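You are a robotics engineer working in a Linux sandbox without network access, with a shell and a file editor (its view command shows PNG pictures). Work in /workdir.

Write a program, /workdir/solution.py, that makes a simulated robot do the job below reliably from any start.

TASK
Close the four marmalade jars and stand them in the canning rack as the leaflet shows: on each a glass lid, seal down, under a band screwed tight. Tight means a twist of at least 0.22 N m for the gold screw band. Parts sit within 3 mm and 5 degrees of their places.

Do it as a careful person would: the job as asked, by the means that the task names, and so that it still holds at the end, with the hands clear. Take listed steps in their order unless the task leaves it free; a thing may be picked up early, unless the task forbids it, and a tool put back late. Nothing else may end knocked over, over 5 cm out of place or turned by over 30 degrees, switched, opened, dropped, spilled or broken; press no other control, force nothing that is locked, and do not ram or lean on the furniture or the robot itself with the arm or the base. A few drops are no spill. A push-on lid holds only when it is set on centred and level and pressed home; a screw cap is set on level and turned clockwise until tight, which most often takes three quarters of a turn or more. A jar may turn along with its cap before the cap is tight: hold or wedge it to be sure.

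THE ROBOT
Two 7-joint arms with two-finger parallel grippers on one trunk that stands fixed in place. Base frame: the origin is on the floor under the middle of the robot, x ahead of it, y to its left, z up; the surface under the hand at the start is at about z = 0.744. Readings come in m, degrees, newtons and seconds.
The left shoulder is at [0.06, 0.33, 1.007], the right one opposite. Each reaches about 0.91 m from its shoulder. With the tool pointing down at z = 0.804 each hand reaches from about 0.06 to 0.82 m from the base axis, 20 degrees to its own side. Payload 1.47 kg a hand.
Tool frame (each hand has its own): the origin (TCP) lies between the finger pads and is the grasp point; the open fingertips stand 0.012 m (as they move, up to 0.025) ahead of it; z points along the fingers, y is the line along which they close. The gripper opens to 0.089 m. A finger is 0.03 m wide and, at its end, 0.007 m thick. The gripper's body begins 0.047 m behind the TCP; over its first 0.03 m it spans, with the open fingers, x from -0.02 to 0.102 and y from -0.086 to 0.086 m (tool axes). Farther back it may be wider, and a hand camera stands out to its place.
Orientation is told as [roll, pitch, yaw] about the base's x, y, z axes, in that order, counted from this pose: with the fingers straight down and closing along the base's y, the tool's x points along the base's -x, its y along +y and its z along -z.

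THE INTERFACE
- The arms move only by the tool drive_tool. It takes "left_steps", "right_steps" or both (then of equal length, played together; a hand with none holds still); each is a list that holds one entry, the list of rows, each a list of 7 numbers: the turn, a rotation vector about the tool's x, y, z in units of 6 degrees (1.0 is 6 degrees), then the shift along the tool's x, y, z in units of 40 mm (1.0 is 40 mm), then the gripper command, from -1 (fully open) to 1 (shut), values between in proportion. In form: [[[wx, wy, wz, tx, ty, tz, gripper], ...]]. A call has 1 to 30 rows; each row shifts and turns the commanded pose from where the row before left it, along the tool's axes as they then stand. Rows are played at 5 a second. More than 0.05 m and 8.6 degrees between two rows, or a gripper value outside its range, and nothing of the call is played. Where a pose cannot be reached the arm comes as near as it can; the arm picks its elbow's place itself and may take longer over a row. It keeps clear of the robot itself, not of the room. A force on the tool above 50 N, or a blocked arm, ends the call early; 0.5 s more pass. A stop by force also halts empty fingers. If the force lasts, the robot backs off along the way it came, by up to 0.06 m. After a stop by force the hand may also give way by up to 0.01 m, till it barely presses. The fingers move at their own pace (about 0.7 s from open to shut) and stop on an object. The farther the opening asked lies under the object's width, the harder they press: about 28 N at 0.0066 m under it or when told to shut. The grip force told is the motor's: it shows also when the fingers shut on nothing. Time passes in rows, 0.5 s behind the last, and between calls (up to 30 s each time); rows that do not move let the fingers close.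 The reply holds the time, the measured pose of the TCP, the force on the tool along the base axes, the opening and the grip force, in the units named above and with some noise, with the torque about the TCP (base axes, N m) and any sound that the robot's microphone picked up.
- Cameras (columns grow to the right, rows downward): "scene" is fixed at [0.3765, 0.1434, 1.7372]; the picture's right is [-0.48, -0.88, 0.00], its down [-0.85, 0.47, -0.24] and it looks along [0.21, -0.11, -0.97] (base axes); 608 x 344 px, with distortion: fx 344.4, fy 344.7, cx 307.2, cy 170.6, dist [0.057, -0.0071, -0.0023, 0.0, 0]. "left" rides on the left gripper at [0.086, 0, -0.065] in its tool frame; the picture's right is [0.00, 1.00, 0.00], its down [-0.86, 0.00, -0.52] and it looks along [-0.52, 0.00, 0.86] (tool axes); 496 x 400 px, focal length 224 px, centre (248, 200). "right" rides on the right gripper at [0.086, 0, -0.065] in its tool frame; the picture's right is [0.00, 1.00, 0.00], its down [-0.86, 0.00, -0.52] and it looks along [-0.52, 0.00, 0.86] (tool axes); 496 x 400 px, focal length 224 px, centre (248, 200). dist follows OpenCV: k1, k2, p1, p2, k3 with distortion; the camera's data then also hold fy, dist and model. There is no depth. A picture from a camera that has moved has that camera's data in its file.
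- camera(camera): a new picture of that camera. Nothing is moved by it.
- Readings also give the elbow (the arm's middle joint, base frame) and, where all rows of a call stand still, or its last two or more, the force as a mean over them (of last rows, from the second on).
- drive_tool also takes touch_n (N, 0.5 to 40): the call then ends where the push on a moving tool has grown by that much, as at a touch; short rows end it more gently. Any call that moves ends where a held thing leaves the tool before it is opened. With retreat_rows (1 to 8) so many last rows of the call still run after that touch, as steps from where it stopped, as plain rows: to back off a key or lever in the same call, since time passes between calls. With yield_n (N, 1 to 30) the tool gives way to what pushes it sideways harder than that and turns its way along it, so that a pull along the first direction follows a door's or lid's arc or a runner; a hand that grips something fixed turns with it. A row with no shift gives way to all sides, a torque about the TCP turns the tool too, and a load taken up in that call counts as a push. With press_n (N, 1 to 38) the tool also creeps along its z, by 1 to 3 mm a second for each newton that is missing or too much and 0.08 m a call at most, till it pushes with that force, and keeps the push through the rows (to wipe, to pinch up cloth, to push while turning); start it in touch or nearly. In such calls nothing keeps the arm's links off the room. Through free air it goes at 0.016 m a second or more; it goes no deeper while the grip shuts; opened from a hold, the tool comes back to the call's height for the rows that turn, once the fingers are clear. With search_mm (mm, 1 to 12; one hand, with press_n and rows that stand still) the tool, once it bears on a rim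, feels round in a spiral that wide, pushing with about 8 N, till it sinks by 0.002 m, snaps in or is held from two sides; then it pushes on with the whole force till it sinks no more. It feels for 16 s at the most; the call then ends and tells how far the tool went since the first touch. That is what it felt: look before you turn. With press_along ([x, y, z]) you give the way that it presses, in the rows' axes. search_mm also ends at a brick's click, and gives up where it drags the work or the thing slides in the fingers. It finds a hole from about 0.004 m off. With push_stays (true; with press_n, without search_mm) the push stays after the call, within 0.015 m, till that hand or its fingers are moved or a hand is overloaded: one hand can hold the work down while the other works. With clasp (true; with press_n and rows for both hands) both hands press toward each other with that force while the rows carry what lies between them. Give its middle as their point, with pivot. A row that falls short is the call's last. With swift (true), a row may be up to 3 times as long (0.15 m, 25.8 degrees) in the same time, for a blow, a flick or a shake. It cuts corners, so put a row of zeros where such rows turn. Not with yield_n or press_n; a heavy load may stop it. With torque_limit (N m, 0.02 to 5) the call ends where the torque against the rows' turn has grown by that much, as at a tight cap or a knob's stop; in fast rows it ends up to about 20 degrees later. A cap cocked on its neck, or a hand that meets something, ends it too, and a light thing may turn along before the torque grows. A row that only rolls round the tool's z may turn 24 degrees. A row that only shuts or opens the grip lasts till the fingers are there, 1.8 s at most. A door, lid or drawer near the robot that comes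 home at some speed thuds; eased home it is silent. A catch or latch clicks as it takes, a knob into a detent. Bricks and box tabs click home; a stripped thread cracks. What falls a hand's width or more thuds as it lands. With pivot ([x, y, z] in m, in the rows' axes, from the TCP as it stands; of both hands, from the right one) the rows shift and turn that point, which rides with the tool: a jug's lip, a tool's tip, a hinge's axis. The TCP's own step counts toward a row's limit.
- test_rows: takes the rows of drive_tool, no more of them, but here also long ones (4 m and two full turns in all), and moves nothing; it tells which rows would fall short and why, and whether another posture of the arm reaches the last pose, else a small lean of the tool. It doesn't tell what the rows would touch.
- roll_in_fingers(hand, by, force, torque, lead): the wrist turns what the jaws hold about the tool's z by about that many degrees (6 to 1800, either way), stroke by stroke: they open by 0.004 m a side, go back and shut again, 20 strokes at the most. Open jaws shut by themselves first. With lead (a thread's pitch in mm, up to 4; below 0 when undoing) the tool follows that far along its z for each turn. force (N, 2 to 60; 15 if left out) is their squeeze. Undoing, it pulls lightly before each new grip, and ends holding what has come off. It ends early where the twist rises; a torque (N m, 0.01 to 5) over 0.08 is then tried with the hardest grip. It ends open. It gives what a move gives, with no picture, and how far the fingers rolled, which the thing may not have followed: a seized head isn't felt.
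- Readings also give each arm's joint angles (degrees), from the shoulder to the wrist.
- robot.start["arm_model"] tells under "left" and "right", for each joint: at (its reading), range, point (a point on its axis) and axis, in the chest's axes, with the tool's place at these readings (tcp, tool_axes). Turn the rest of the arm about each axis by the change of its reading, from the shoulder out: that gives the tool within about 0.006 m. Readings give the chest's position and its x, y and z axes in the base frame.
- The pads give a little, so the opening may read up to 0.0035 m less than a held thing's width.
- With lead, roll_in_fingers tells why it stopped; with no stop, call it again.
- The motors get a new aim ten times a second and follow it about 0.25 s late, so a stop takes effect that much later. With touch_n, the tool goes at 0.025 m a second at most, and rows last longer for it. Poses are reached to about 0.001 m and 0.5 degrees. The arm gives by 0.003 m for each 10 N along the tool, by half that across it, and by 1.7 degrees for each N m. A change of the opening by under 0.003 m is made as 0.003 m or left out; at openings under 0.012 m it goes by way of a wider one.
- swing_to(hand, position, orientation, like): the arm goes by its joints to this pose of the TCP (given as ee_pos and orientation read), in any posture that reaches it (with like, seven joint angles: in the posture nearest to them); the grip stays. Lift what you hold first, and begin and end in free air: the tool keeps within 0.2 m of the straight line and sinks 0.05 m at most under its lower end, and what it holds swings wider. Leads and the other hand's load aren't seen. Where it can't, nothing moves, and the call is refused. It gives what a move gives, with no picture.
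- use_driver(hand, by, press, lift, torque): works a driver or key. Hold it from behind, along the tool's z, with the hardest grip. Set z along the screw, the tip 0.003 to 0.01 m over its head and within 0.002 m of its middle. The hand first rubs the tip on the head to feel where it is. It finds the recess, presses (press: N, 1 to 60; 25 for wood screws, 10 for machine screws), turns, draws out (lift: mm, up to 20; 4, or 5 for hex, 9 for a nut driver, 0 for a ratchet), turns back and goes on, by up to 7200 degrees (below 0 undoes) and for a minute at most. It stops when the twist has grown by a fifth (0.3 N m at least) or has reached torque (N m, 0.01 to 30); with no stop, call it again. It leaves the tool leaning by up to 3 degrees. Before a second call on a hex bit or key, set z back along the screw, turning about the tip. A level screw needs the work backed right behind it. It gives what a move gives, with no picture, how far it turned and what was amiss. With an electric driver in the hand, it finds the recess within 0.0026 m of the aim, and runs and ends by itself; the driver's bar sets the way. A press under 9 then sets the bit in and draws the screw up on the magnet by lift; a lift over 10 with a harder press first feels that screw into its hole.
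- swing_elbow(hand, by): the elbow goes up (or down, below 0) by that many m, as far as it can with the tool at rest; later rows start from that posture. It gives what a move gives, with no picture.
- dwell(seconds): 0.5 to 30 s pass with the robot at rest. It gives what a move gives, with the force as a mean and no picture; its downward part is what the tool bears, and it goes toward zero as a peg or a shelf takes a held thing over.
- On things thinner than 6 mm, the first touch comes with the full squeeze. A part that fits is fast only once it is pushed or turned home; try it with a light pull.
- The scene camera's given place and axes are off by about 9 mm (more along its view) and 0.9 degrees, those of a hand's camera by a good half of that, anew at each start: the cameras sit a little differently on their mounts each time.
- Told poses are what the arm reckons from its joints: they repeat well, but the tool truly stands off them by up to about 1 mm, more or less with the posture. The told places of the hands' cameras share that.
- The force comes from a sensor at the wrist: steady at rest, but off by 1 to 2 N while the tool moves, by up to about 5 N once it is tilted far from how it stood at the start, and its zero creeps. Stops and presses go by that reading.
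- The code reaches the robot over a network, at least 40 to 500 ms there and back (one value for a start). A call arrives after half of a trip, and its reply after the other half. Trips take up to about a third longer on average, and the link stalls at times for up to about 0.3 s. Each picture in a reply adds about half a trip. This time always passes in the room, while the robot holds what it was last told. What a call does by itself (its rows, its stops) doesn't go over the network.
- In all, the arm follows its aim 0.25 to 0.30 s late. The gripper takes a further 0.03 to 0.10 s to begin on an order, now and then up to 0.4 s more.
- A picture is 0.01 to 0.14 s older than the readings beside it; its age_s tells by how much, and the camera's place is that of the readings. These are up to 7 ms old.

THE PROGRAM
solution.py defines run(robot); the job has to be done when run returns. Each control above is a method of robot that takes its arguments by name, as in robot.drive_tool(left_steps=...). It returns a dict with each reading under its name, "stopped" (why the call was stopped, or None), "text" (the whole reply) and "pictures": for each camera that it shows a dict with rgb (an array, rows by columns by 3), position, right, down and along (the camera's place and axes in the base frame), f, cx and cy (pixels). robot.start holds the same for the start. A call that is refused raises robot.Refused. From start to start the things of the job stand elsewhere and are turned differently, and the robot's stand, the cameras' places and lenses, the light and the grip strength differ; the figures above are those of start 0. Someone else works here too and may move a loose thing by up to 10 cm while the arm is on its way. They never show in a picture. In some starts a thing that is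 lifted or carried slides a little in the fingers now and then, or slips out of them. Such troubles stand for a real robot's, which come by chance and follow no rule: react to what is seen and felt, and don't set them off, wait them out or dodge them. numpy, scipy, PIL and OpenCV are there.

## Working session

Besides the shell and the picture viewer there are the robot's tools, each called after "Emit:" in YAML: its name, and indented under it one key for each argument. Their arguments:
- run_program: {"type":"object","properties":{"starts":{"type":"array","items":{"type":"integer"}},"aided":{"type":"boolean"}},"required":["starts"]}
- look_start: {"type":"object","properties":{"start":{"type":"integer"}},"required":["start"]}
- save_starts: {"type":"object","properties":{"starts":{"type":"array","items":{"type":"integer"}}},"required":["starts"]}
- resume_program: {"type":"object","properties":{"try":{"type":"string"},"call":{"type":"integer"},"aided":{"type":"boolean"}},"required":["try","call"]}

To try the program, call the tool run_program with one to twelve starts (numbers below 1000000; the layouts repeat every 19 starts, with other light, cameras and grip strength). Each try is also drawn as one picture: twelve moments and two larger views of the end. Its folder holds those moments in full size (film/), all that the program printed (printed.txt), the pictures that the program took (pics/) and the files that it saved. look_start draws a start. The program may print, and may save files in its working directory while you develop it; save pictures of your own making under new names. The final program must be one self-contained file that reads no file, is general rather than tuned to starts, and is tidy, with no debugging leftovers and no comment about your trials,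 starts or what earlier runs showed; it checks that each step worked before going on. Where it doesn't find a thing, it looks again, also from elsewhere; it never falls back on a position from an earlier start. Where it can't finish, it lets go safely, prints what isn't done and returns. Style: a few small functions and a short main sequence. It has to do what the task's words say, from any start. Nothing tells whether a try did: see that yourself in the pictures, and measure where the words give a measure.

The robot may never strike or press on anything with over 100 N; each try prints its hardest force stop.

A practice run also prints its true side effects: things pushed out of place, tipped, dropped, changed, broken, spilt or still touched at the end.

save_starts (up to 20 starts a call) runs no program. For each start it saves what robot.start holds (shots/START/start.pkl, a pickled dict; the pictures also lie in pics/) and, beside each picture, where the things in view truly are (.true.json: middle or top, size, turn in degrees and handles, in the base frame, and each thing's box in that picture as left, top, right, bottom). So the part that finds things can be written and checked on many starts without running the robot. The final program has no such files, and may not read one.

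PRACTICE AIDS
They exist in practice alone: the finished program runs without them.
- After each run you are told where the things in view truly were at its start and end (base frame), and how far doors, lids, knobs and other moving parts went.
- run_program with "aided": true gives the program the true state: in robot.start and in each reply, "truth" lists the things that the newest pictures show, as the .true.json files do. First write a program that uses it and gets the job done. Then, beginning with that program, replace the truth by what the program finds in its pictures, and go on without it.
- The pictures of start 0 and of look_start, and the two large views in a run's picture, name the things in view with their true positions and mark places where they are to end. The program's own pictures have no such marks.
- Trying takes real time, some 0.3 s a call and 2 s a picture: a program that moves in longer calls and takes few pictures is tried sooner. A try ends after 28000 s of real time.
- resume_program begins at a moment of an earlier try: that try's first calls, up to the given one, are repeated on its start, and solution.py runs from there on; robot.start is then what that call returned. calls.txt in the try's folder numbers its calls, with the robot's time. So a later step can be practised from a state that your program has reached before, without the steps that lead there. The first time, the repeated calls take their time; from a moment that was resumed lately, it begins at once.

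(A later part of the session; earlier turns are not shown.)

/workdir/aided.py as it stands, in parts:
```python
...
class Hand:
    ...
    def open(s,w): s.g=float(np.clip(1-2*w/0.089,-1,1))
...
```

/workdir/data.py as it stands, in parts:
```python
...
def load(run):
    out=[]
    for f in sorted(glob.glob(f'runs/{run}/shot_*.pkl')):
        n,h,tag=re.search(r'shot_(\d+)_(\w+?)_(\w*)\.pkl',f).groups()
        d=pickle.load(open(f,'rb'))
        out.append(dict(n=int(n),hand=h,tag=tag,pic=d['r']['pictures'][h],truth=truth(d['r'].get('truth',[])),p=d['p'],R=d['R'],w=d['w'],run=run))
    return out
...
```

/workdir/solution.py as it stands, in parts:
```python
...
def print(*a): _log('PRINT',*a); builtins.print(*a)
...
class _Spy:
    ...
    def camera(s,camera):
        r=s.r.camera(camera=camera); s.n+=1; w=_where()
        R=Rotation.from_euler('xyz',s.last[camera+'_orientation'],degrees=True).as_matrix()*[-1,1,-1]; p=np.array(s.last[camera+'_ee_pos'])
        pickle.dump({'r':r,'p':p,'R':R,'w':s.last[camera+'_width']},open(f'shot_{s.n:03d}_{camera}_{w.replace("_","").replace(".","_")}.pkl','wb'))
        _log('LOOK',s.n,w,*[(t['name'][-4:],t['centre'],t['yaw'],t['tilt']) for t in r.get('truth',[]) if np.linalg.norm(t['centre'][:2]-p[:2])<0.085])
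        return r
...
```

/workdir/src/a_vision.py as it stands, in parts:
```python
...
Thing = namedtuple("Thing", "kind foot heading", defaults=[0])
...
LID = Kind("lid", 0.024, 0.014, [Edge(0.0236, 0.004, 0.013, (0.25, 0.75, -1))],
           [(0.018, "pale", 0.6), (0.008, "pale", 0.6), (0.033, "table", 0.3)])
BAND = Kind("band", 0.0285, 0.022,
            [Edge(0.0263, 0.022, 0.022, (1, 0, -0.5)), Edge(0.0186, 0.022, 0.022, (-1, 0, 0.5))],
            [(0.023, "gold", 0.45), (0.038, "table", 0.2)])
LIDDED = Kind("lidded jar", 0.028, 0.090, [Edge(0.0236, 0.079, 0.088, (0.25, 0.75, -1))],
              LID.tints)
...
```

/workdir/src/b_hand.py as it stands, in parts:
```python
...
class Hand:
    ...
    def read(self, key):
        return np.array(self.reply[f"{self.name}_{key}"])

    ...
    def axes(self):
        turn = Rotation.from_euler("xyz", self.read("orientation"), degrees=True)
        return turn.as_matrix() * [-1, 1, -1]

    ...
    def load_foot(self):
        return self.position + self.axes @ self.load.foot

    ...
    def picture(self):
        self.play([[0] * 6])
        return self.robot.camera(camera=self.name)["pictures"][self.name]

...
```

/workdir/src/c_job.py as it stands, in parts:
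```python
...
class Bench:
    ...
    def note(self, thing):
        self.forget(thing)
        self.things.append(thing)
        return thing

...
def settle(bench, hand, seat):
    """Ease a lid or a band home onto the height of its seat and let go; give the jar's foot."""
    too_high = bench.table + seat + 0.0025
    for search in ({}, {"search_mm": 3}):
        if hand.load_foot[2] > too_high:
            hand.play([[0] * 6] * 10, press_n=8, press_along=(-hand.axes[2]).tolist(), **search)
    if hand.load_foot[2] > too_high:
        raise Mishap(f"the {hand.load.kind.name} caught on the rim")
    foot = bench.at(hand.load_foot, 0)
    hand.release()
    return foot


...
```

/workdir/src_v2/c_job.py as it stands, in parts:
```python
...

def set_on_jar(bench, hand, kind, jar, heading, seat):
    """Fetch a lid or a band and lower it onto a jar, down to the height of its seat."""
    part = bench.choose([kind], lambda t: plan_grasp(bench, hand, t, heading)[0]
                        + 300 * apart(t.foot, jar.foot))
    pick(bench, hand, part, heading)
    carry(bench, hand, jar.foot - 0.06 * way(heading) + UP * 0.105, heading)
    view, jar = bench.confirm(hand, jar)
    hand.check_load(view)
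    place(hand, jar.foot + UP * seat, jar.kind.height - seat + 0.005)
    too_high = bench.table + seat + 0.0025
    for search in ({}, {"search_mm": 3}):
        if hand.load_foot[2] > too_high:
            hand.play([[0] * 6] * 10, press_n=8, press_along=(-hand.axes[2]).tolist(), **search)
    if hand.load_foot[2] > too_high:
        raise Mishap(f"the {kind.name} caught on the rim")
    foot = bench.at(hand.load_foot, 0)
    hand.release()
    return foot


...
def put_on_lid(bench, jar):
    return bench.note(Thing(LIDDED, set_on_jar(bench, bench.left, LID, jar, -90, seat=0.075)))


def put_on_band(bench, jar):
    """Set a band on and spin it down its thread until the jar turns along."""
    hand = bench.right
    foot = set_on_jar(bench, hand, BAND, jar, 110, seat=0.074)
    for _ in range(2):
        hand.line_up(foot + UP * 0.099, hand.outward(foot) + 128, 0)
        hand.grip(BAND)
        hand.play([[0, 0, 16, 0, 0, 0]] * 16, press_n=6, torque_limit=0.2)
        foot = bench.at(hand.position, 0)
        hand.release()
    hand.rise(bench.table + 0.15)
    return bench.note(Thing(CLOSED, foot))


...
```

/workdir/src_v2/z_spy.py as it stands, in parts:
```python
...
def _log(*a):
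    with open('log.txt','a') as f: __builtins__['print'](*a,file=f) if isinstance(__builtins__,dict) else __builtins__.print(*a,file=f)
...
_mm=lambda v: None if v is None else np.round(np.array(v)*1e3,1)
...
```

Emit:
run_program:
  starts: [121,124,125,126,127,129,130,131]
  aided: true

```text
start 121: the program ran to its end; ended at 1060 s after 618 calls; force stops 0; side effects: none; picture: runs/033_start121/film.png
truly, at the start (base frame, m): canning rack middle [0.697, -0.007, 0.762], turned -93.0 degrees; marmalade jar middle [0.858, 0.235, 0.774], turned -106.0 degrees; glass jar lid middle [0.515, 0.027, 0.741], turned -93.0 degrees; marmalade jar middle [0.745, 0.174, 0.774], turned -116.0 degrees; glass jar lid middle [0.632, 0.177, 0.741], turned -84.0 degrees; marmalade jar middle [0.765, -0.2, 0.774], turned -80.0 degrees; glass jar lid middle [0.538, 0.18, 0.741], turned -64.0 degrees; marmalade jar middle [0.793, -0.3, 0.774], turned -62.0 degrees; glass jar lid middle [0.749, 0.272, 0.741], turned -128.0 degrees; gold screw band middle [0.531, -0.051, 0.745], turned -82.0 degrees; gold screw band middle [0.668, -0.194, 0.745], turned -77.0 degrees; gold screw band middle [0.625, -0.307, 0.745], turned -114.0 degrees; gold screw band middle [0.567, -0.18, 0.745], turned -79.0 degrees
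truly, at the end (base frame, m): canning rack middle [0.697, -0.007, 0.762], turned -93.0 degrees; marmalade jar middle [0.647, -0.053, 0.778], turned 102.0 degrees; glass jar lid middle [0.743, -0.056, 0.82], turned 105.0 degrees; marmalade jar middle [0.746, 0.038, 0.778], turned 99.0 degrees; glass jar lid middle [0.652, 0.042, 0.82], turned 166.0 degrees; marmalade jar middle [0.742, -0.056, 0.778], turned -180.0 degrees; glass jar lid middle [0.746, 0.037, 0.82], turned -176.0 degrees; marmalade jar middle [0.652, 0.042, 0.778], turned -129.0 degrees; glass jar lid middle [0.647, -0.053, 0.82], turned 123.0 degrees; gold screw band middle [0.742, -0.056, 0.818], turned -13.0 degrees; gold screw band middle [0.652, 0.042, 0.818], turned 77.0 degrees; gold screw band middle [0.647, -0.053, 0.818], turned 10.0 degrees; gold screw band middle [0.746, 0.038, 0.818], turned 57.0 degrees
close_next_jar: the band slipped out of the fingers
close_next_jar: the jar does not stand where it should
close_next_jar: the band slipped out of the fingers
All four jars are closed and stand in the rack.

start 124: the program ran to its end; ended at 925 s after 551 calls; force stops 0; side effects: none; picture: runs/033_start124/film.png
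truly, at the start (base frame, m): canning rack middle [0.665, -0.023, 0.77], turned -89.0 degrees; marmalade jar middle [0.747, 0.257, 0.783], turned -84.0 degrees; glass jar lid middle [0.493, 0.006, 0.75], turned -79.0 degrees; marmalade jar middle [0.75, 0.149, 0.783], turned -127.0 degrees; glass jar lid middle [0.655, 0.162, 0.75], turned -98.0 degrees; marmalade jar middle [0.715, -0.206, 0.783], turned -80.0 degrees; glass jar lid middle [0.5, 0.083, 0.75], turned -91.0 degrees; marmalade jar middle [0.784, -0.318, 0.783], turned -55.0 degrees; glass jar lid middle [0.557, 0.284, 0.75], turned -109.0 degrees; gold screw band middle [0.467, -0.069, 0.754], turned -97.0 degrees; gold screw band middle [0.623, -0.2, 0.754], turned -87.0 degrees; gold screw band middle [0.611, -0.299, 0.754], turned -65.0 degrees; gold screw band middle [0.539, -0.209, 0.754], turned -94.0 degrees
truly, at the end (base frame, m): canning rack middle [0.665, -0.023, 0.77], turned -89.0 degrees; marmalade jar middle [0.618, 0.023, 0.787], turned 107.0 degrees; glass jar lid middle [0.711, -0.069, 0.829], turned 85.0 degrees; marmalade jar middle [0.711, -0.069, 0.787], turned 46.0 degrees; glass jar lid middle [0.619, 0.023, 0.829], turned 139.0 degrees; marmalade jar middle [0.711, 0.023, 0.787], turned -173.0 degrees; glass jar lid middle [0.711, 0.023, 0.829], turned 136.0 degrees; marmalade jar middle [0.618, -0.07, 0.787], turned -138.0 degrees; glass jar lid middle [0.618, -0.07, 0.829], turned 126.0 degrees; gold screw band middle [0.711, 0.023, 0.827], turned 44.0 degrees; gold screw band middle [0.711, -0.069, 0.827], turned 39.0 degrees; gold screw band middle [0.618, 0.023, 0.827], turned 76.0 degrees; gold screw band middle [0.618, -0.07, 0.827], turned 90.0 degrees
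close_next_jar: the band is not between the fingers
All four jars are closed and stand in the rack.

start 125: the program ran to its end; ended at 938 s after 555 calls; force stops 0; side effects: none; picture: runs/033_start125/film.png
truly, at the start (base frame, m): canning rack middle [0.694, -0.012, 0.768], turned -97.0 degrees; marmalade jar middle [0.84, 0.271, 0.781], turned -97.0 degrees; glass jar lid middle [0.512, 0.05, 0.748], turned -125.0 degrees; marmalade jar middle [0.731, 0.184, 0.781], turned -77.0 degrees; glass jar lid middle [0.603, 0.175, 0.748], turned -89.0 degrees; marmalade jar middle [0.727, -0.19, 0.781], turned -73.0 degrees; glass jar lid middle [0.517, 0.149, 0.748], turned -111.0 degrees; marmalade jar middle [0.719, -0.305, 0.781], turned -76.0 degrees; glass jar lid middle [0.563, 0.256, 0.748], turned -113.0 degrees; gold screw band middle [0.507, -0.046, 0.752], turned -114.0 degrees; gold screw band middle [0.596, -0.176, 0.752], turned -95.0 degrees; gold screw band middle [0.577, -0.272, 0.752], turned -112.0 degrees; gold screw band middle [0.493, -0.167, 0.752], turned -74.0 degrees
truly, at the end (base frame, m): canning rack middle [0.694, -0.011, 0.768], turned -97.0 degrees; marmalade jar middle [0.644, -0.052, 0.785], turned 98.0 degrees; glass jar lid middle [0.747, 0.03, 0.827], turned 100.0 degrees; marmalade jar middle [0.736, -0.062, 0.785], turned 123.0 degrees; glass jar lid middle [0.655, 0.04, 0.827], turned 153.0 degrees; marmalade jar middle [0.748, 0.03, 0.785], turned -160.0 degrees; glass jar lid middle [0.737, -0.062, 0.827], turned 122.0 degrees; marmalade jar middle [0.655, 0.04, 0.785], turned -153.0 degrees; glass jar lid middle [0.644, -0.052, 0.827], turned 114.0 degrees; gold screw band middle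 [0.655, 0.04, 0.825], turned 77.0 degrees; gold screw band middle [0.736, -0.062, 0.825], turned 39.0 degrees; gold screw band middle [0.644, -0.052, 0.825], turned 14.0 degrees; gold screw band middle [0.748, 0.03, 0.825], turned 46.0 degrees
close_next_jar: the jar slipped out of the fingers
All four jars are closed and stand in the rack.

start 126: the program ran to its end; ended at 849 s after 533 calls; force stops 0; side effects: none; picture: runs/033_start126/film.png
truly, at the start (base frame, m): canning rack middle [0.682, 0.009, 0.765], turned -95.0 degrees; marmalade jar middle [0.661, 0.32, 0.777], turned -82.0 degrees; glass jar lid middle [0.489, 0.033, 0.744], turned -90.0 degrees; marmalade jar middle [0.722, 0.219, 0.777], turned -78.0 degrees; glass jar lid middle [0.647, 0.198, 0.744], turned -99.0 degrees; marmalade jar middle [0.739, -0.167, 0.777], turned -95.0 degrees; glass jar lid middle [0.49, 0.104, 0.744], turned -86.0 degrees; marmalade jar middle [0.792, -0.262, 0.777], turned -90.0 degrees; glass jar lid middle [0.553, 0.196, 0.744], turned -84.0 degrees; gold screw band middle [0.486, -0.044, 0.748], turned -100.0 degrees; gold screw band middle [0.628, -0.175, 0.748], turned -69.0 degrees; gold screw band middle [0.611, -0.283, 0.748], turned -116.0 degrees; gold screw band middle [0.499, -0.19, 0.748], turned -79.0 degrees
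truly, at the end (base frame, m): canning rack middle [0.682, 0.009, 0.765], turned -95.0 degrees; marmalade jar middle [0.661, 0.32, 0.777], turned -82.0 degrees; glass jar lid middle [0.733, 0.053, 0.823], turned 151.0 degrees; marmalade jar middle [0.376, -0.002, 0.777], turned 151.0 degrees; glass jar lid middle [0.647, 0.198, 0.744], turned -99.0 degrees; marmalade jar middle [0.733, 0.053, 0.781], turned 177.0 degrees; glass jar lid middle [0.375, -0.001, 0.819], turned 172.0 degrees; marmalade jar middle [0.792, -0.262, 0.777], turned -90.0 degrees; glass jar lid middle [0.553, 0.196, 0.744], turned -84.0 degrees; gold screw band middle [0.733, 0.053, 0.821], turned 14.0 degrees; gold screw band middle [0.628, -0.175, 0.748], turned -69.0 degrees; gold screw band middle [0.611, -0.283, 0.748], turned -116.0 degrees; gold screw band middle [0.375, 0.003, 0.825], turned 124.0 degrees
close_next_jar: the closed jar is not where it was
close_next_jar: the jar does not stand where it should
close_next_jar: the jar does not stand where it should
close_next_jar: the jar does not stand where it should
close_next_jar: the jar does not stand where it should
close_next_jar: the jar does not stand where it should
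close_next_jar: the jar does not stand where it should
Not done: 3 of the four jars are not closed and in the rack.

start 127: the program ran to its end; ended at 913 s after 551 calls; force stops 0; side effects: none; picture: runs/033_start127/film.png
truly, at the start (base frame, m): canning rack middle [0.697, -0.041, 0.771], turned -91.0 degrees; marmalade jar middle [0.711, 0.252, 0.783], turned -139.0 degrees; glass jar lid middle [0.544, 0.026, 0.75], turned -108.0 degrees; marmalade jar middle [0.733, 0.133, 0.783], turned -94.0 degrees; glass jar lid middle [0.629, 0.165, 0.75], turned -81.0 degrees; marmalade jar middle [0.685, -0.212, 0.783], turned -72.0 degrees; glass jar lid middle [0.461, 0.118, 0.75], turned -84.0 degrees; marmalade jar middle [0.688, -0.334, 0.783], turned -101.0 degrees; glass jar lid middle [0.558, 0.223, 0.75], turned -87.0 degrees; gold screw band middle [0.465, -0.031, 0.754], turned -97.0 degrees; gold screw band middle [0.598, -0.207, 0.754], turned -88.0 degrees; gold screw band middle [0.509, -0.303, 0.754], turned -62.0 degrees; gold screw band middle [0.485, -0.173, 0.754], turned -126.0 degrees
truly, at the end (base frame, m): canning rack middle [0.697, -0.041, 0.771], turned -91.0 degrees; marmalade jar middle [0.651, 0.008, 0.787], turned 66.0 degrees; glass jar lid middle [0.649, -0.085, 0.829], turned 74.0 degrees; marmalade jar middle [0.743, -0.088, 0.787], turned 97.0 degrees; glass jar lid middle [0.65, 0.008, 0.829], turned 160.0 degrees; marmalade jar middle [0.745, 0.006, 0.787], turned 163.0 degrees; glass jar lid middle [0.746, 0.006, 0.829], turned 147.0 degrees; marmalade jar middle [0.648, -0.085, 0.787], turned 170.0 degrees; glass jar lid middle [0.744, -0.088, 0.829], turned 132.0 degrees; gold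 screw band middle [0.651, 0.008, 0.827], turned 113.0 degrees; gold screw band middle [0.743, -0.088, 0.827], turned 36.0 degrees; gold screw band middle [0.648, -0.085, 0.827], turned 71.0 degrees; gold screw band middle [0.745, 0.006, 0.827], turned 11.0 degrees
close_next_jar: the fingers met something on their way to the band
All four jars are closed and stand in the rack.

start 129: the program ran to its end; ended at 885 s after 516 calls; force stops 0; side effects: none; picture: runs/033_start129/film.png
truly, at the start (base frame, m): canning rack middle [0.74, -0.055, 0.767], turned -88.0 degrees; marmalade jar middle [0.775, 0.22, 0.78], turned -98.0 degrees; glass jar lid middle [0.572, -0.033, 0.747], turned -105.0 degrees; marmalade jar middle [0.8, 0.127, 0.78], turned -93.0 degrees; glass jar lid middle [0.707, 0.111, 0.747], turned -74.0 degrees; marmalade jar middle [0.82, -0.226, 0.78], turned -71.0 degrees; glass jar lid middle [0.584, 0.148, 0.747], turned -103.0 degrees; marmalade jar middle [0.863, -0.36, 0.78], turned -44.0 degrees; glass jar lid middle [0.651, 0.232, 0.747], turned -85.0 degrees; gold screw band middle [0.569, -0.119, 0.751], turned -93.0 degrees; gold screw band middle [0.723, -0.236, 0.751], turned -92.0 degrees; gold screw band middle [0.603, -0.285, 0.751], turned -54.0 degrees; gold screw band middle [0.587, -0.198, 0.751], turned -85.0 degrees
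truly, at the end (base frame, m): canning rack middle [0.74, -0.055, 0.767], turned -88.0 degrees; marmalade jar middle [0.789, -0.099, 0.784], turned 86.0 degrees; glass jar lid middle [0.692, -0.009, 0.826], turned 79.0 degrees; marmalade jar middle [0.786, -0.005, 0.784], turned 147.0 degrees; glass jar lid middle [0.789, -0.099, 0.826], turned 145.0 degrees; marmalade jar middle [0.692, -0.01, 0.784], turned -157.0 degrees; glass jar lid middle [0.785, -0.005, 0.826], turned 134.0 degrees; marmalade jar middle [0.695, -0.104, 0.784], turned -138.0 degrees; glass jar lid middle [0.696, -0.104, 0.826], turned 133.0 degrees; gold screw band middle [0.692, -0.01, 0.824], turned -17.0 degrees; gold screw band middle [0.695, -0.104, 0.824], turned 33.0 degrees; gold screw band middle [0.789, -0.099, 0.824], turned 68.0 degrees; gold screw band middle [0.786, -0.005, 0.824], turned 42.0 degrees
All four jars are closed and stand in the rack.

start 130: the program ran to its end; ended at 945 s after 552 calls; force stops 0; side effects: none; picture: runs/033_start130/film.png
truly, at the start (base frame, m): canning rack middle [0.68, -0.015, 0.761], turned -90.0 degrees; marmalade jar middle [0.695, 0.289, 0.774], turned -96.0 degrees; glass jar lid middle [0.478, 0.045, 0.741], turned -106.0 degrees; marmalade jar middle [0.707, 0.196, 0.774], turned -115.0 degrees; glass jar lid middle [0.606, 0.152, 0.741], turned -75.0 degrees; marmalade jar middle [0.747, -0.182, 0.774], turned -78.0 degrees; glass jar lid middle [0.52, 0.152, 0.741], turned -99.0 degrees; marmalade jar middle [0.803, -0.277, 0.774], turned -92.0 degrees; glass jar lid middle [0.526, 0.266, 0.741], turned -89.0 degrees; gold screw band middle [0.501, -0.034, 0.745], turned -89.0 degrees; gold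 screw band middle [0.625, -0.19, 0.745], turned -111.0 degrees; gold screw band middle [0.598, -0.275, 0.745], turned -88.0 degrees; gold screw band middle [0.496, -0.188, 0.745], turned -52.0 degrees
truly, at the end (base frame, m): canning rack middle [0.68, -0.014, 0.761], turned -90.0 degrees; marmalade jar middle [0.634, 0.033, 0.778], turned 93.0 degrees; glass jar lid middle [0.728, 0.033, 0.82], turned 130.0 degrees; marmalade jar middle [0.729, 0.033, 0.778], turned 111.0 degrees; glass jar lid middle [0.634, 0.032, 0.82], turned 161.0 degrees; marmalade jar middle [0.727, -0.062, 0.778], turned -176.0 degrees; glass jar lid middle [0.727, -0.061, 0.82], turned 126.0 degrees; marmalade jar middle [0.634, -0.061, 0.778], turned 178.0 degrees; glass jar lid middle [0.634, -0.061, 0.82], turned 131.0 degrees; gold screw band middle [0.634, -0.061, 0.817], turned 115.0 degrees; gold screw band middle [0.727, -0.062, 0.817], turned 20.0 degrees; gold screw band middle [0.634, 0.033, 0.817], turned 46.0 degrees; gold screw band middle [0.729, 0.033, 0.817], turned 83.0 degrees
close_next_jar: the jar is not between the fingers
All four jars are closed and stand in the rack.

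start 131: the program ran to its end; ended at 1557 s after 815 calls; force stops 0; side effects: none; picture: runs/033_start131/film.png
truly, at the start (base frame, m): canning rack middle [0.656, -0.007, 0.764], turned -89.0 degrees; marmalade jar middle [0.788, 0.276, 0.777], turned -92.0 degrees; glass jar lid middle [0.5, 0.026, 0.744], turned -80.0 degrees; marmalade jar middle [0.691, 0.178, 0.777], turned -129.0 degrees; glass jar lid middle [0.592, 0.17, 0.744], turned -102.0 degrees; marmalade jar middle [0.766, -0.188, 0.777], turned -106.0 degrees; glass jar lid middle [0.406, -0.003, 0.744], turned -60.0 degrees; marmalade jar middle [0.713, -0.286, 0.777], turned -87.0 degrees; glass jar lid middle [0.468, 0.151, 0.744], turned -60.0 degrees; gold screw band middle [0.502, -0.056, 0.748], turned -85.0 degrees; gold screw band middle [0.676, -0.198, 0.748], turned -75.0 degrees; gold screw band middle [0.555, -0.299, 0.748], turned -79.0 degrees; gold screw band middle [0.498, -0.184, 0.748], turned -115.0 degrees
truly, at the end (base frame, m): canning rack middle [0.656, -0.007, 0.764], turned -89.0 degrees; marmalade jar middle [0.344, 0.003, 0.777], turned -138.0 degrees; glass jar lid middle [0.344, 0.003, 0.819], turned -127.0 degrees; marmalade jar middle [0.703, 0.041, 0.781], turned 58.0 degrees; glass jar lid middle [0.608, 0.039, 0.823], turned 128.0 degrees; marmalade jar middle [0.609, 0.039, 0.781], turned 164.0 degrees; glass jar lid middle [0.704, -0.053, 0.823], turned 130.0 degrees; marmalade jar middle [0.705, -0.052, 0.781], turned -174.0 degrees; glass jar lid middle [0.703, 0.041, 0.823], turned 159.0 degrees; gold screw band middle [0.409, -0.36, 0.748], turned -52.0 degrees; gold screw band middle [0.609, 0.039, 0.821], turned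 51.0 degrees; gold screw band middle [0.705, -0.052, 0.821], turned 45.0 degrees; gold screw band middle [0.703, 0.041, 0.821], turned 16.0 degrees
close_next_jar: the fingers missed the band
close_next_jar: the band is not where it was
close_next_jar: no band is to be seen
close_next_jar: no band is to be seen
close_next_jar: no band is to be seen
close_next_jar: no band is to be seen
close_next_jar: no band is to be seen
Not done: 1 of the four jars are not closed and in the rack.
```

```bash
cd /workdir && ./C 033; echo; ./S 033 | cut -c1-200 | head -40
```

```text
121 | [-1.4  1.2] -0.2 t0 561 564 | [ 1.6 -1.1] 1.1 t3 551 568 | [-2.  -0.7] 0.2 t0 564 561 | [-2.2  0.4] -0.1 t1 568 551 
124 | [-0.3  1.5] 1.3 t1 563 561 | [ 1.7 -1. ] 0.9 t3 561 563 | [1.2 1.3] 3.2 t1 563 557 | [2.3 0. ] -0.1 t1 561 563 
125 | [-2.2 -0.3] 0.1 t0 549 567 | [-0.7 -1.4] 0.1 t1 552 567 | [-1.9  0.8] 1.0 t0 567 552 | [ 2.3 -0.2] -0.4 t1 552 567 
126 | [-2.1 -0.6] 2.4 t6 564 559 | [-2.3  0.3] 2.4 t7 603 564 
127 | [ 1.4 -1.2] 0.2 t0 563 557 | [-0.5 -1.5] 0.6 t1 561 568 | [1.8 1. ] -0.3 t3 548 568 | [2.2 0.3] -0.0 t1 557 568 
129 | [0.5 1.5] 0.1 t0 P 552 568 | [ 1.9 -0.9] 0.7 t0 556 568 | [ 0.5 -1.5] 1.4 t0 547 568 | [ 1.6 -1.1] 0.4 t1 56 564 
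130 | [-2.3  0.1] -0.1 t0 548 568 | [ 1.7 -1. ] 1.3 t4 552 568 | [0.8 1.4] 1.0 t0 564 56 | [2.  0.8] 0.9 t4 555 568 
131 | [ 2.2 -0.5] 0.1 t1 564 554 | [-1.9  0.8] 1.1 t0 561 564 | [2.2 0.5] 2.0 t1 561 564 | [ 2.  -0.7] 0.9 t3 472 
== 033_start121 ey 0.35 {'jar': (-0.2, 0.3), 'lid': (0.2, 0.8), 'clos': (-0.2, 1.6)}
    395 close_next_jar: the band slipped out of the fingers | r 606.0 put_on_band.bring_to_jar.carry [0.4607, -0.1202, 0.7931] [0.3, -0.2, -71.9]
    513 close_next_jar: the jar does not stand where it should | l 783.2 fetch_jar.examine [0.7539, 0.2652, 0.9119] [0.3, 29.8, 170.4]
    594 close_next_jar: the band slipped out of the fingers | r 903.1 put_on_band.bring_to_jar.carry [0.4984, -0.1584, 0.7792] [0.3, 0.1, -71.2]
== 033_start124 ey 0.38 {'jar': (-0.1, 0.3), 'lid': (0.1, 1.1), 'clos': (0.1, 0.5)}
    245 close_next_jar: the band is not between the fingers | r 383.3 put_on_band.bring_to_jar.pick.take [0.5385, -0.2108, 0.7674] [0.0, -0.1, -46.1]
== 033_start125 ey 0.35 {'jar': (0.1, 0.9), 'lid': (1.9, 2.4), 'clos': (0.3, 0.4)}
    205 close_next_jar: the jar slipped out of the fingers | l 328.2 fetch_jar.set_on_work_spot.carry [0.5798, 0.1675, 0.836] [0.0, 30.3, 156.0]
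== 033_start126 ey 0.38 {'jar': (-0.2, 0.3), 'lid': (-0.1, 0.0), 'clos': (1.0, 1.0)}
    288 close_next_jar: the closed jar is not where it was | r 445.6 hold_jar.confirm [0.3418, -0.091, 0.8989] [-0.3, 30.0, -75.2]
    336 close_next_jar: the jar does not stand where it should | r 516.0 fetch_jar.examine [0.3061, 0.0125, 0.9191] [0.1, 30.1, -132.9]
    382 close_next_jar: the jar does not stand where it should | r 581.9 fetch_jar.examine [0.3071, 0.0122, 0.9195] [0.4, 30.1, -133.1]
    428 close_next_jar: the jar does not stand where it should | r 646.8 fetch_jar.examine [0.306, 0.0124, 0.9188] [-0.1, 30.0, -133.2]
    474 close_next_jar: the jar does not stand where it should | r 710.7 fetch_jar.examine [0.3066, 0.0119, 0.9191] [-0.2, 29.9, -133.0]
    520 close_next_jar: the jar does not stand where it should | r 775.1 fetch_jar.examine [0.3058, 0.0125, 0.9195] [-0.2, 29.7, -133.2]
    566 close_next_jar: the jar does not stand where it should | r 842.7 fetch_jar.examine [0.307, 0.0113, 0.9187] [0.1, 30.1, -133.2]
    571 Not done: 3 of the four jars are not closed and in the rack. | l 848.6 back_off.rest [0.4998, 0.2999, 0.9395] [0.0, 0.0, 179.9]
== 033_start127 ey 0.36 {'jar': (0.0, 0.3), 'lid': (-0.1, 0.2), 'clos': (-0.1, 1.1)}
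    112 close_next_jar: the fingers met something on their way to the band | r 185.5 put_on_band.bring_to_jar.pick.reach_down.lower [0.465, -0.0308, 0.7831] [0.5, 0.0, -68.6]
== 033_start129 ey 0.35 {'jar': (-0.2, 0.4), 'lid': (0.0, 0.2), 'clos': (-0.2, 1.0)}
== 033_start130 ey 0.34 {'jar': (-0.4, 0.2), 'lid': (0.0, 0.2), 'clos': (0.1, 0.6)}
    205 close_next_jar: the jar is not between the fingers | r 325.4 fetch_jar.pick.take [0.7402, -0.1856, 0.8005] [0.0, 29.9, -152.9]
== 033_start131 ey 0.38 {'jar': (0.3, 0.9), 'lid': (-0.1, 1.3), 'clos': (0.1, 0.4)}
    540 r 917.0 put_on_band.settle.release.set_fingers [0.3458, 0.00 ['heard: thud']
    544 close_next_jar: the fingers missed the band | r 923.4 put_on_band.grip.set_fingers [0.3457, 0.0021, 0.8365] [0.0, 0.0, -2.5]
    606 close_next_jar: the band is not where it was | r 1027.3 put_on_band.bring_to_jar.pick.confirm [0.3657, -0.3843, 0.8814] [-0.2, -0.2, -64.9]
    662 close_next_jar: no band is to be seen | r 1130.8 fetch_jar.examine [0.3179, -0.0271, 0.905] [0.5, 30.1, -130.2]
    718 close_next_jar: no band is to be seen | r 1233.9 fetch_jar.examine [0.3167, -0.0283, 0.9077] [-0.1, 29.7, -130.5]
    774 close_next_jar: no band is to be seen | r 1339.7 fetch_jar.examine [0.3167, -0.0287, 0.9061] [0.2, 30.0, -130.5]
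    830 close_next_jar: no band is to be seen | r 1443.5 fetch_jar.examine [0.3193, -0.0254, 0.9066] [0.0, 29.9, -130.6]
    886 close_next_jar: no band is to be seen | r 1548.1 fetch_jar.examine [0.3188, -0.0256, 0.9072] [0.2, 29.9, -130.6]
    892 Not done: 1 of the four jars are not closed and in the rack. | l 1556.9 back_off.rest [0.5, 0.3001, 0.9371] [0.1, 0.0, -179.9]
```

```bash
cd /workdir; F='s/ ey \S+ \[[^]]*\]//; s/put_on_//; s/bring_to_jar.//; s/the force on the tool changed by as much as was asked//'; sed -n '531,543p' runs/033_start131/log.txt | sed -E "$F" | cut -c1-200; echo; n=$(grep -n OFFSET runs/033_start126/log.txt | tail -1 | cut -d: -f1); sed -n "$((n-5)),$((n+15))p" runs/033_start126/log.txt | sed -E "$F" | grep -v line_up | cut -c1-200; sed -n 281,287p runs/033_start126/log.txt | grep LOOK | head -1;  sed -n 596,606p runs/033_start131/log.txt | grep LOOK | cut -c1-150; ls runs/033_start131 runs/033_start126 | grep _sw
```

```text
r 902.1 band.confirm [0.3669, -0.0572, 0.8726] [0.2, -0.3, -70.2] F [0.0, 0.5, -0.5] Tz 0.01 -0.01 w 0.0554  
LOOK 76 band.confirm (' jar', [0.348, -0.001, 0.777], -136.0, 0) (' lid', [0.347, 0.0, 0.819], -135.0, 0) ('band', [0.367, -0.057, 0.856], 8.0, 0)
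SIGHT ('band', array([-0.3, -0. , 27.3]), array([-0.4, -0. , 28.2]), array([-0.3, -0.4, 26.9]))
r 905.6 band._sw.sway_down.line_up.move [0.3452, 0.0025, 0.8647] [0.2, -0.3, -69.8] F [0.0, 0.2, -0.6] Tz 0.01 -0.02 w 0.0554  
r 907.0 band._sw.sway_down.line_up.move [0.346, 0.0021, 0.8574] [-0.3, 0.0, -69.8] F [-0.2, 0.1, -0.5] Tz 0.01 -0.01 w 0.0554  
r 914.2 band._sw.sway_down [0.3454, 0.0023, 0.84] [-0.3, -0.1, -69.8] F [0.0, -0.1, -2.4] Tz 0.01 -0.02 w 0.0548  
OFFSET [ 2.  -0.7] 0.9
r 915.2 band._sw [0.3456, 0.0022, 0.84] [-0.3, 0.0, -69.8] F [-0.4, -0.1, -2.9] Tz 0.01 -0.03 w 0.0548  
LOOK 77 band._sw (' jar', [0.345, 0.004, 0.778], -138.0, 3) (' lid', [0.347, 0.003, 0.82], -134.0, 3) ('band', [0.346, 0.002, 0.823], 5.0, 3)
r 917.0 band.settle.release.set_fingers [0.3458, 0.0027, 0.8411] [-0.2, 0.1, -69.8] F [-0.3, 0.2, -0.2] Tz 0.01 -0.01 w 0.0719  ['heard: thud']
r 920.0 band.line_up.move [0.3459, 0.0018, 0.8431] [-0.1, -0.3, -3.0] F [-0.4, 0.4, -0.1] Tz 0.01 -0.01 w 0.0719  
r 921.4 band.line_up.move [0.346, 0.0016, 0.8359] [0.0, 0.2, -2.5] F [0.1, 0.2, -0.2] Tz 0.01 0.0 w 0.0719  
r 923.4 band.grip.set_fingers [0.3457, 0.0021, 0.8365] [0.0, 0.0, -2.5] F [0.6, 1.2, 2.4] Tz 0.01 0.01 w 0.0472  

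LOOK 42 band.confirm (' jar', [0.371, 0.0, 0.777], -115.0, 0) (' lid', [0.372, 0.0, 0.819], -87.0, 0) ('band', [0.394, -0.057, 0.856], -78.0, 0)
SIGHT ('band', array([-1.8, -0.2, 28.1]), array([-0.1, -0. , 27.4]), array([-1.5, -0.4, 28.4]))
r 398.9 band._sw.sway_down [0.3727, -0.0028, 0.8432] [-0.3, -0.2, -70.1] F [-1.0, 0.9, 2.2] Tz 0.03 0.01 w 0.0559  
OFFSET [-2.3  0.3] 2.4
r 399.7 band._sw [0.3725, -0.0025, 0.8431] [-0.3, -0.1, -70.1] F [-1.2, 1.0, 2.7] Tz 0.02 0.01 w 0.0559  
LOOK 43 band._sw (' jar', [0.371, 0.0, 0.778], -115.0, 0) (' lid', [0.372, -0.001, 0.82], -88.0, 0) ('band', [0.373, -0.003, 0.825], -79.0, 7)
r 400.8 band.settle.release.set_fingers [0.3728, -0.0026, 0.8421] [-0.3, -0.2, -70.1] F [-0.5, 0.1, 0.3] Tz 0.02 0.01 w 0.072  
r 406.1 band.grip.set_fingers [0.3731, -0.0032, 0.8387] [-0.2, 0.1, -5.8] F [-0.6, -1.1, 0.5] Tz 0.02 0.02 w 0.0603  
r 410.2 band [0.374, -0.002, 0.8355] [-0.5, 0.0, 97.8] F [0.6, 0.6, 5.3] Tz 0.02 0.07 w 0.0593  
r 411.6 band.release.set_fingers [0.3739, -0.0022, 0.8355] [-0.6, 0.0, 97.7] F [-0.2, 0.3, 0.1] Tz 0.02 0.01 w 0.072  
r 422.3 band.grip.set_fingers [0.3742, -0.0018, 0.8385] [-0.2, 0.3, -5.7] F [-0.4, -0.5, 0.3] Tz 0.02 0.01 w 0.0564  
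r 426.6 band [0.3744, -0.0002, 0.8336] [0.0, -0.5, 98.3] F [-0.6, 1.2, 4.9] Tz 0.01 0.08 w 0.0564  
r 428.0 band.release.set_fingers [0.3745, -0.0003, 0.8336] [0.1, -0.6, 98.4] F [-0.4, 0.4, 0.2] Tz 0.02 0.01 w 0.0723  
r 429.3 band.rise.move [0.374, -0.001, 0.8874] [0.0, 0.1, 98.4] F [-0.3, 0.3, 0.1] Tz 0.03 0.01 w 0.0723  
LOOK 44 hold_jar.confirm (' jar', [0.376, -0.002, 0.777], 151.0, 0) (' lid', [0.375, -0.001, 0.819], 172.0, 0) ('band', [0.375, 0.003, 0.825], 124.0, 23)
LOOK 92 fetch_jar.examine (' jar', [0.344, 0.003, 0.777], -138.0, 0) (' lid', [0.344, 0.003, 0.819], -127.0, 0)
LOOK 93 put_on_band.bring_to_jar.pick.confirm ('band', [0.409, -0.36, 0.748], -52.0, 180)
LOOK 94 put_on_band.bring_to_jar.pick.confirm ('band', [0.409, -0.36, 0.748], -52.0, 180)
LOOK 95 put_on_band.bring_to_jar.pick.confirm ('band', [0.409, -0.36, 0.748], -52.0, 180)
shot_027_right_putonband_sw.pkl
shot_043_right_putonband_sw.pkl
shot_028_right_putonband_sw.pkl
shot_044_right_putonband_sw.pkl
shot_060_right_putonband_sw.pkl
shot_077_right_putonband_sw.pkl
```

```bash
cd /workdir && grep -E " (398\.9|398\.[0-9]+) " runs/033_start126/calls.txt | cut -c1-80; grep -nE "399\.[23]" runs/029_start107/calls.txt | cut -c1-80;  grep -nE "209\.[12]" runs/030_start121/calls.txt | cut -c1-80; head -3 runs/030_start121/calls.txt | cut -c1-100
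cat > cure.py <<'E'
import numpy as np
def run(robot):
    def go(name,rows,**k):
        r=robot.drive_tool(right_steps=[[list(map(float,x))+[1.0] for x in rows]],**k)
        t=robot.camera(camera='right')['truth']; p=r['right_ee_pos']
        print(name,p,r['right_wrist_force'],r['right_ft_torque'],r['right_width'],(r['stopped'] or '')[:110],[(x['name'][-4:],x['centre'],x['tilt']) for x in t if np.hypot(*np.subtract(x['centre'],p)[:2])<0.03 and 'lid' not in x['name']])
    go('still',[[0]*6]*2)
    go('press',[[0]*6]*10,press_n=8)
    go('search',[[0]*6]*10,press_n=8,search_mm=3)
E
cp cure.py solution.py
```

```text
232 398.9 s drive_tool
233:233 399.3 s drive_tool
117:117 209.2 s drive_tool
724:724 1209.1 s camera
1 3.6 s swing_to
2 7.5 s swing_to
3 9.6 s drive_tool
```

Emit:
resume_program:
  try: "033_start126"
  call: 232
  aided: true

```text
start 126: the program ran to its end; ended at 420 s after 6 calls; force stops 0; side effects: yd band4 is still touched; picture: runs/034_start126/film.png
truly, at the start (base frame, m): canning rack middle [0.682, 0.009, 0.765], turned -95.0 degrees; marmalade jar middle [0.661, 0.32, 0.777], turned -82.0 degrees; glass jar lid middle [0.489, 0.033, 0.744], turned -90.0 degrees; marmalade jar middle [0.722, 0.219, 0.777], turned -78.0 degrees; glass jar lid middle [0.647, 0.198, 0.744], turned -99.0 degrees; marmalade jar middle [0.739, -0.167, 0.777], turned -95.0 degrees; glass jar lid middle [0.49, 0.104, 0.744], turned -86.0 degrees; marmalade jar middle [0.792, -0.262, 0.777], turned -90.0 degrees; glass jar lid middle [0.553, 0.196, 0.744], turned -84.0 degrees; gold screw band middle [0.486, -0.044, 0.748], turned -100.0 degrees; gold screw band middle [0.628, -0.175, 0.748], turned -69.0 degrees; gold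 screw band middle [0.611, -0.283, 0.748], turned -116.0 degrees; gold screw band middle [0.499, -0.19, 0.748], turned -79.0 degrees
truly, at the end (base frame, m): canning rack middle [0.682, 0.009, 0.765], turned -95.0 degrees; marmalade jar middle [0.661, 0.32, 0.777], turned -82.0 degrees; glass jar lid middle [0.733, 0.053, 0.823], turned 151.0 degrees; marmalade jar middle [0.375, -0.004, 0.777], turned -105.0 degrees; glass jar lid middle [0.647, 0.198, 0.744], turned -99.0 degrees; marmalade jar middle [0.733, 0.053, 0.781], turned 177.0 degrees; glass jar lid middle [0.375, -0.003, 0.819], turned -60.0 degrees; marmalade jar middle [0.792, -0.262, 0.777], turned -90.0 degrees; glass jar lid middle [0.553, 0.196, 0.744], turned -84.0 degrees; gold screw band middle [0.733, 0.053, 0.821], turned 14.0 degrees; gold screw band middle [0.628, -0.175, 0.748], turned -69.0 degrees; gold screw band middle [0.611, -0.283, 0.748], turned -116.0 degrees; gold screw band middle [0.375, -0.004, 0.822], turned -84.0 degrees
still [0.3728, -0.0026, 0.8435] [-1.1, 0.9, 2.8] [-0.03, -0.04, 0.0] 0.0559  [(' jar', [0.371, 0.0, 0.778], 0), ('band', [0.373, -0.003, 0.825], 7)]
press [0.3734, -0.0038, 0.8393] [-0.3, -2.3, 7.0] [-0.04, -0.08, 0.01] 0.0551  [(' jar', [0.374, -0.005, 0.778], 2), ('band', [0.374, -0.004, 0.823], 2)]
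search [0.3742, -0.0036, 0.837] [-1.3, -0.7, 6.2] [0.04, -0.03, 0.03] 0.0549  [(' jar', [0.375, -0.004, 0.777], 0), ('band', [0.375, -0.004, 0.822], 0)]
```

Emit:
resume_program:
  try: "029_start107"
  call: 233
  aided: true

```text
start 107: the program ran to its end; ended at 420 s after 6 calls; force stops 0; side effects: yd band4 is still touched; picture: runs/035_start107/film.png
truly, at the start (base frame, m): canning rack middle [0.682, 0.009, 0.76], turned -95.0 degrees; marmalade jar middle [0.661, 0.32, 0.773], turned -82.0 degrees; glass jar lid middle [0.489, 0.033, 0.74], turned -90.0 degrees; marmalade jar middle [0.722, 0.219, 0.773], turned -78.0 degrees; glass jar lid middle [0.647, 0.198, 0.74], turned -99.0 degrees; marmalade jar middle [0.739, -0.167, 0.773], turned -95.0 degrees; glass jar lid middle [0.49, 0.104, 0.74], turned -86.0 degrees; marmalade jar middle [0.792, -0.262, 0.773], turned -90.0 degrees; glass jar lid middle [0.553, 0.196, 0.74], turned -84.0 degrees; gold screw band middle [0.486, -0.044, 0.744], turned -100.0 degrees; gold screw band middle [0.628, -0.175, 0.744], turned -69.0 degrees; gold screw band middle [0.611, -0.283, 0.744], turned -116.0 degrees; gold screw band middle [0.499, -0.19, 0.744], turned -79.0 degrees
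truly, at the end (base frame, m): canning rack middle [0.682, 0.009, 0.76], turned -95.0 degrees; marmalade jar middle [0.661, 0.32, 0.773], turned -82.0 degrees; glass jar lid middle [0.731, 0.052, 0.819], turned 157.0 degrees; marmalade jar middle [0.373, 0.001, 0.773], turned -102.0 degrees; glass jar lid middle [0.647, 0.198, 0.74], turned -99.0 degrees; marmalade jar middle [0.732, 0.052, 0.777], turned 180.0 degrees; glass jar lid middle [0.372, 0.001, 0.815], turned -78.0 degrees; marmalade jar middle [0.792, -0.262, 0.773], turned -90.0 degrees; glass jar lid middle [0.553, 0.196, 0.74], turned -84.0 degrees; gold screw band middle [0.732, 0.052, 0.816], turned 44.0 degrees; gold screw band middle [0.628, -0.175, 0.744], turned -69.0 degrees; gold screw band middle [0.611, -0.283, 0.744], turned -116.0 degrees; gold screw band middle [0.373, 0.001, 0.817], turned -84.0 degrees
still [0.3737, 0.001, 0.8353] [0.5, -0.3, 0.1] [0.04, 0.09, 0.01] 0.056  [(' jar', [0.373, -0.001, 0.773], 0), ('band', [0.374, 0.002, 0.82], 7)]
press [0.3741, 0.0011, 0.8353] [-1.3, -1.7, 7.4] [0.0, 0.18, -0.01] 0.056  [(' jar', [0.373, 0.0, 0.773], 0), ('band', [0.374, 0.002, 0.82], 7)]
search [0.3727, 0.0004, 0.8312] [3.7, 0.3, 7.5] [0.06, 0.08, 0.02] 0.0547  [(' jar', [0.373, 0.001, 0.773], 0), ('band', [0.373, 0.001, 0.817], 0)]
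```

Emit:
resume_program:
  try: "030_start121"
  call: 117
  aided: true

```text
start 121: the program ran to its end; ended at 230 s after 6 calls; force stops 0; side effects: yd band4 is still touched; picture: runs/036_start121/film.png
truly, at the start (base frame, m): canning rack middle [0.697, -0.007, 0.762], turned -93.0 degrees; marmalade jar middle [0.858, 0.235, 0.774], turned -106.0 degrees; glass jar lid middle [0.515, 0.027, 0.741], turned -93.0 degrees; marmalade jar middle [0.745, 0.174, 0.774], turned -116.0 degrees; glass jar lid middle [0.632, 0.177, 0.741], turned -84.0 degrees; marmalade jar middle [0.765, -0.2, 0.774], turned -80.0 degrees; glass jar lid middle [0.538, 0.18, 0.741], turned -64.0 degrees; marmalade jar middle [0.793, -0.3, 0.774], turned -62.0 degrees; glass jar lid middle [0.749, 0.272, 0.741], turned -128.0 degrees; gold screw band middle [0.531, -0.051, 0.745], turned -82.0 degrees; gold screw band middle [0.668, -0.194, 0.745], turned -77.0 degrees; gold screw band middle [0.625, -0.307, 0.745], turned -114.0 degrees; gold screw band middle [0.567, -0.18, 0.745], turned -79.0 degrees
truly, at the end (base frame, m): canning rack middle [0.697, -0.007, 0.762], turned -93.0 degrees; marmalade jar middle [0.858, 0.235, 0.774], turned -106.0 degrees; glass jar lid middle [0.388, -0.002, 0.817], turned -109.0 degrees; marmalade jar middle [0.389, -0.002, 0.775], turned -137.0 degrees; glass jar lid middle [0.632, 0.177, 0.741], turned -84.0 degrees; marmalade jar middle [0.765, -0.2, 0.774], turned -80.0 degrees; glass jar lid middle [0.538, 0.18, 0.741], turned -64.0 degrees; marmalade jar middle [0.793, -0.3, 0.774], turned -62.0 degrees; glass jar lid middle [0.749, 0.272, 0.741], turned -128.0 degrees; gold screw band middle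 [0.531, -0.051, 0.745], turned -82.0 degrees; gold screw band middle [0.668, -0.194, 0.745], turned -77.0 degrees; gold screw band middle [0.625, -0.307, 0.745], turned -114.0 degrees; gold screw band middle [0.388, -0.002, 0.819], turned -77.0 degrees
still [0.389, 0.0023, 0.8379] [0.0, -0.3, -0.3] [0.04, 0.0, 0.0] 0.0564  [(' jar', [0.389, -0.001, 0.774], 0), ('band', [0.389, 0.002, 0.823], 7)]
press [0.3892, 0.0024, 0.8365] [-0.8, -2.8, 7.7] [-0.06, 0.16, 0.01] 0.0564  [(' jar', [0.389, -0.001, 0.774], 0), ('band', [0.389, 0.002, 0.822], 7)]
search [0.388, -0.0006, 0.8326] [3.9, 0.6, 5.1] [0.07, -0.08, -0.01] 0.0561  [(' jar', [0.389, -0.002, 0.775], 1), ('band', [0.388, -0.002, 0.819], 1)]
```

```bash
cd /workdir && cp src_v2/a_vision.py src_v2/b_hand.py src_v2/c_job.py src/ && python3 - <<'E'
p='src/c_job.py'; s=open(p).read()
s=s.replace('''def set_on_jar(bench, hand, kind, jar, heading, seat):
    """Fetch a lid or a band and lower it onto a jar, down to the height of its seat."""''','''def set_on_jar(bench, hand, kind, jar, heading, seat, slack):
    """Fetch a lid or a band and lower it onto a jar; give the jar's foot. If the part stops
    more than the slack above the height of its seat, press it home, or else feel round for it."""''')
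s=s.replace('''    too_high = bench.table + seat + 0.0025
''','')
s=s.replace('''        if hand.load_foot[2] > too_high:
            hand.play''','''        if hand.load_foot[2] > bench.table + seat + slack:
            hand.play''')
s=s.replace("    if hand.load_foot[2] > too_high:","    if hand.load_foot[2] > bench.table + seat + 0.003:")
s=s.replace("    return bench.note(Thing(LIDDED, set_on_jar(bench, bench.left, LID, jar, -90, seat=0.075)))","    foot = set_on_jar(bench, bench.left, LID, jar, -90, seat=0.075, slack=0.0025)\n    return bench.note(Thing(LIDDED, foot))")
s=s.replace("110, seat=0.074)","110, seat=0.074, slack=0.0008)")
open(p,'w').write(s)
E
cat > src/x_cock.py <<'E'


_place0=place
def place(hand,foot,gap):
    if hand.load.kind is not BAND: return _place0(hand,foot,gap)
    rng=np.random.default_rng(int(hand.reply['time_s']*10))
    a=rng.uniform(0,2*np.pi); o=np.round([2.3*np.cos(a),1.5*np.sin(a)],1)
    h=_place0(hand,foot+hand.axes[:,:2]@o/1e3*[1,1,0],gap)
    _log('OFFSET',o,_mm(h)); hand.picture(); return h
E
sed -i "s/endswith('_sw')/endswith('jar.place')/; s/put_on_band.settle/put_on_band.set_on_jar/" C; ./mk z_spy x_cock
```

```text
(no output)
```

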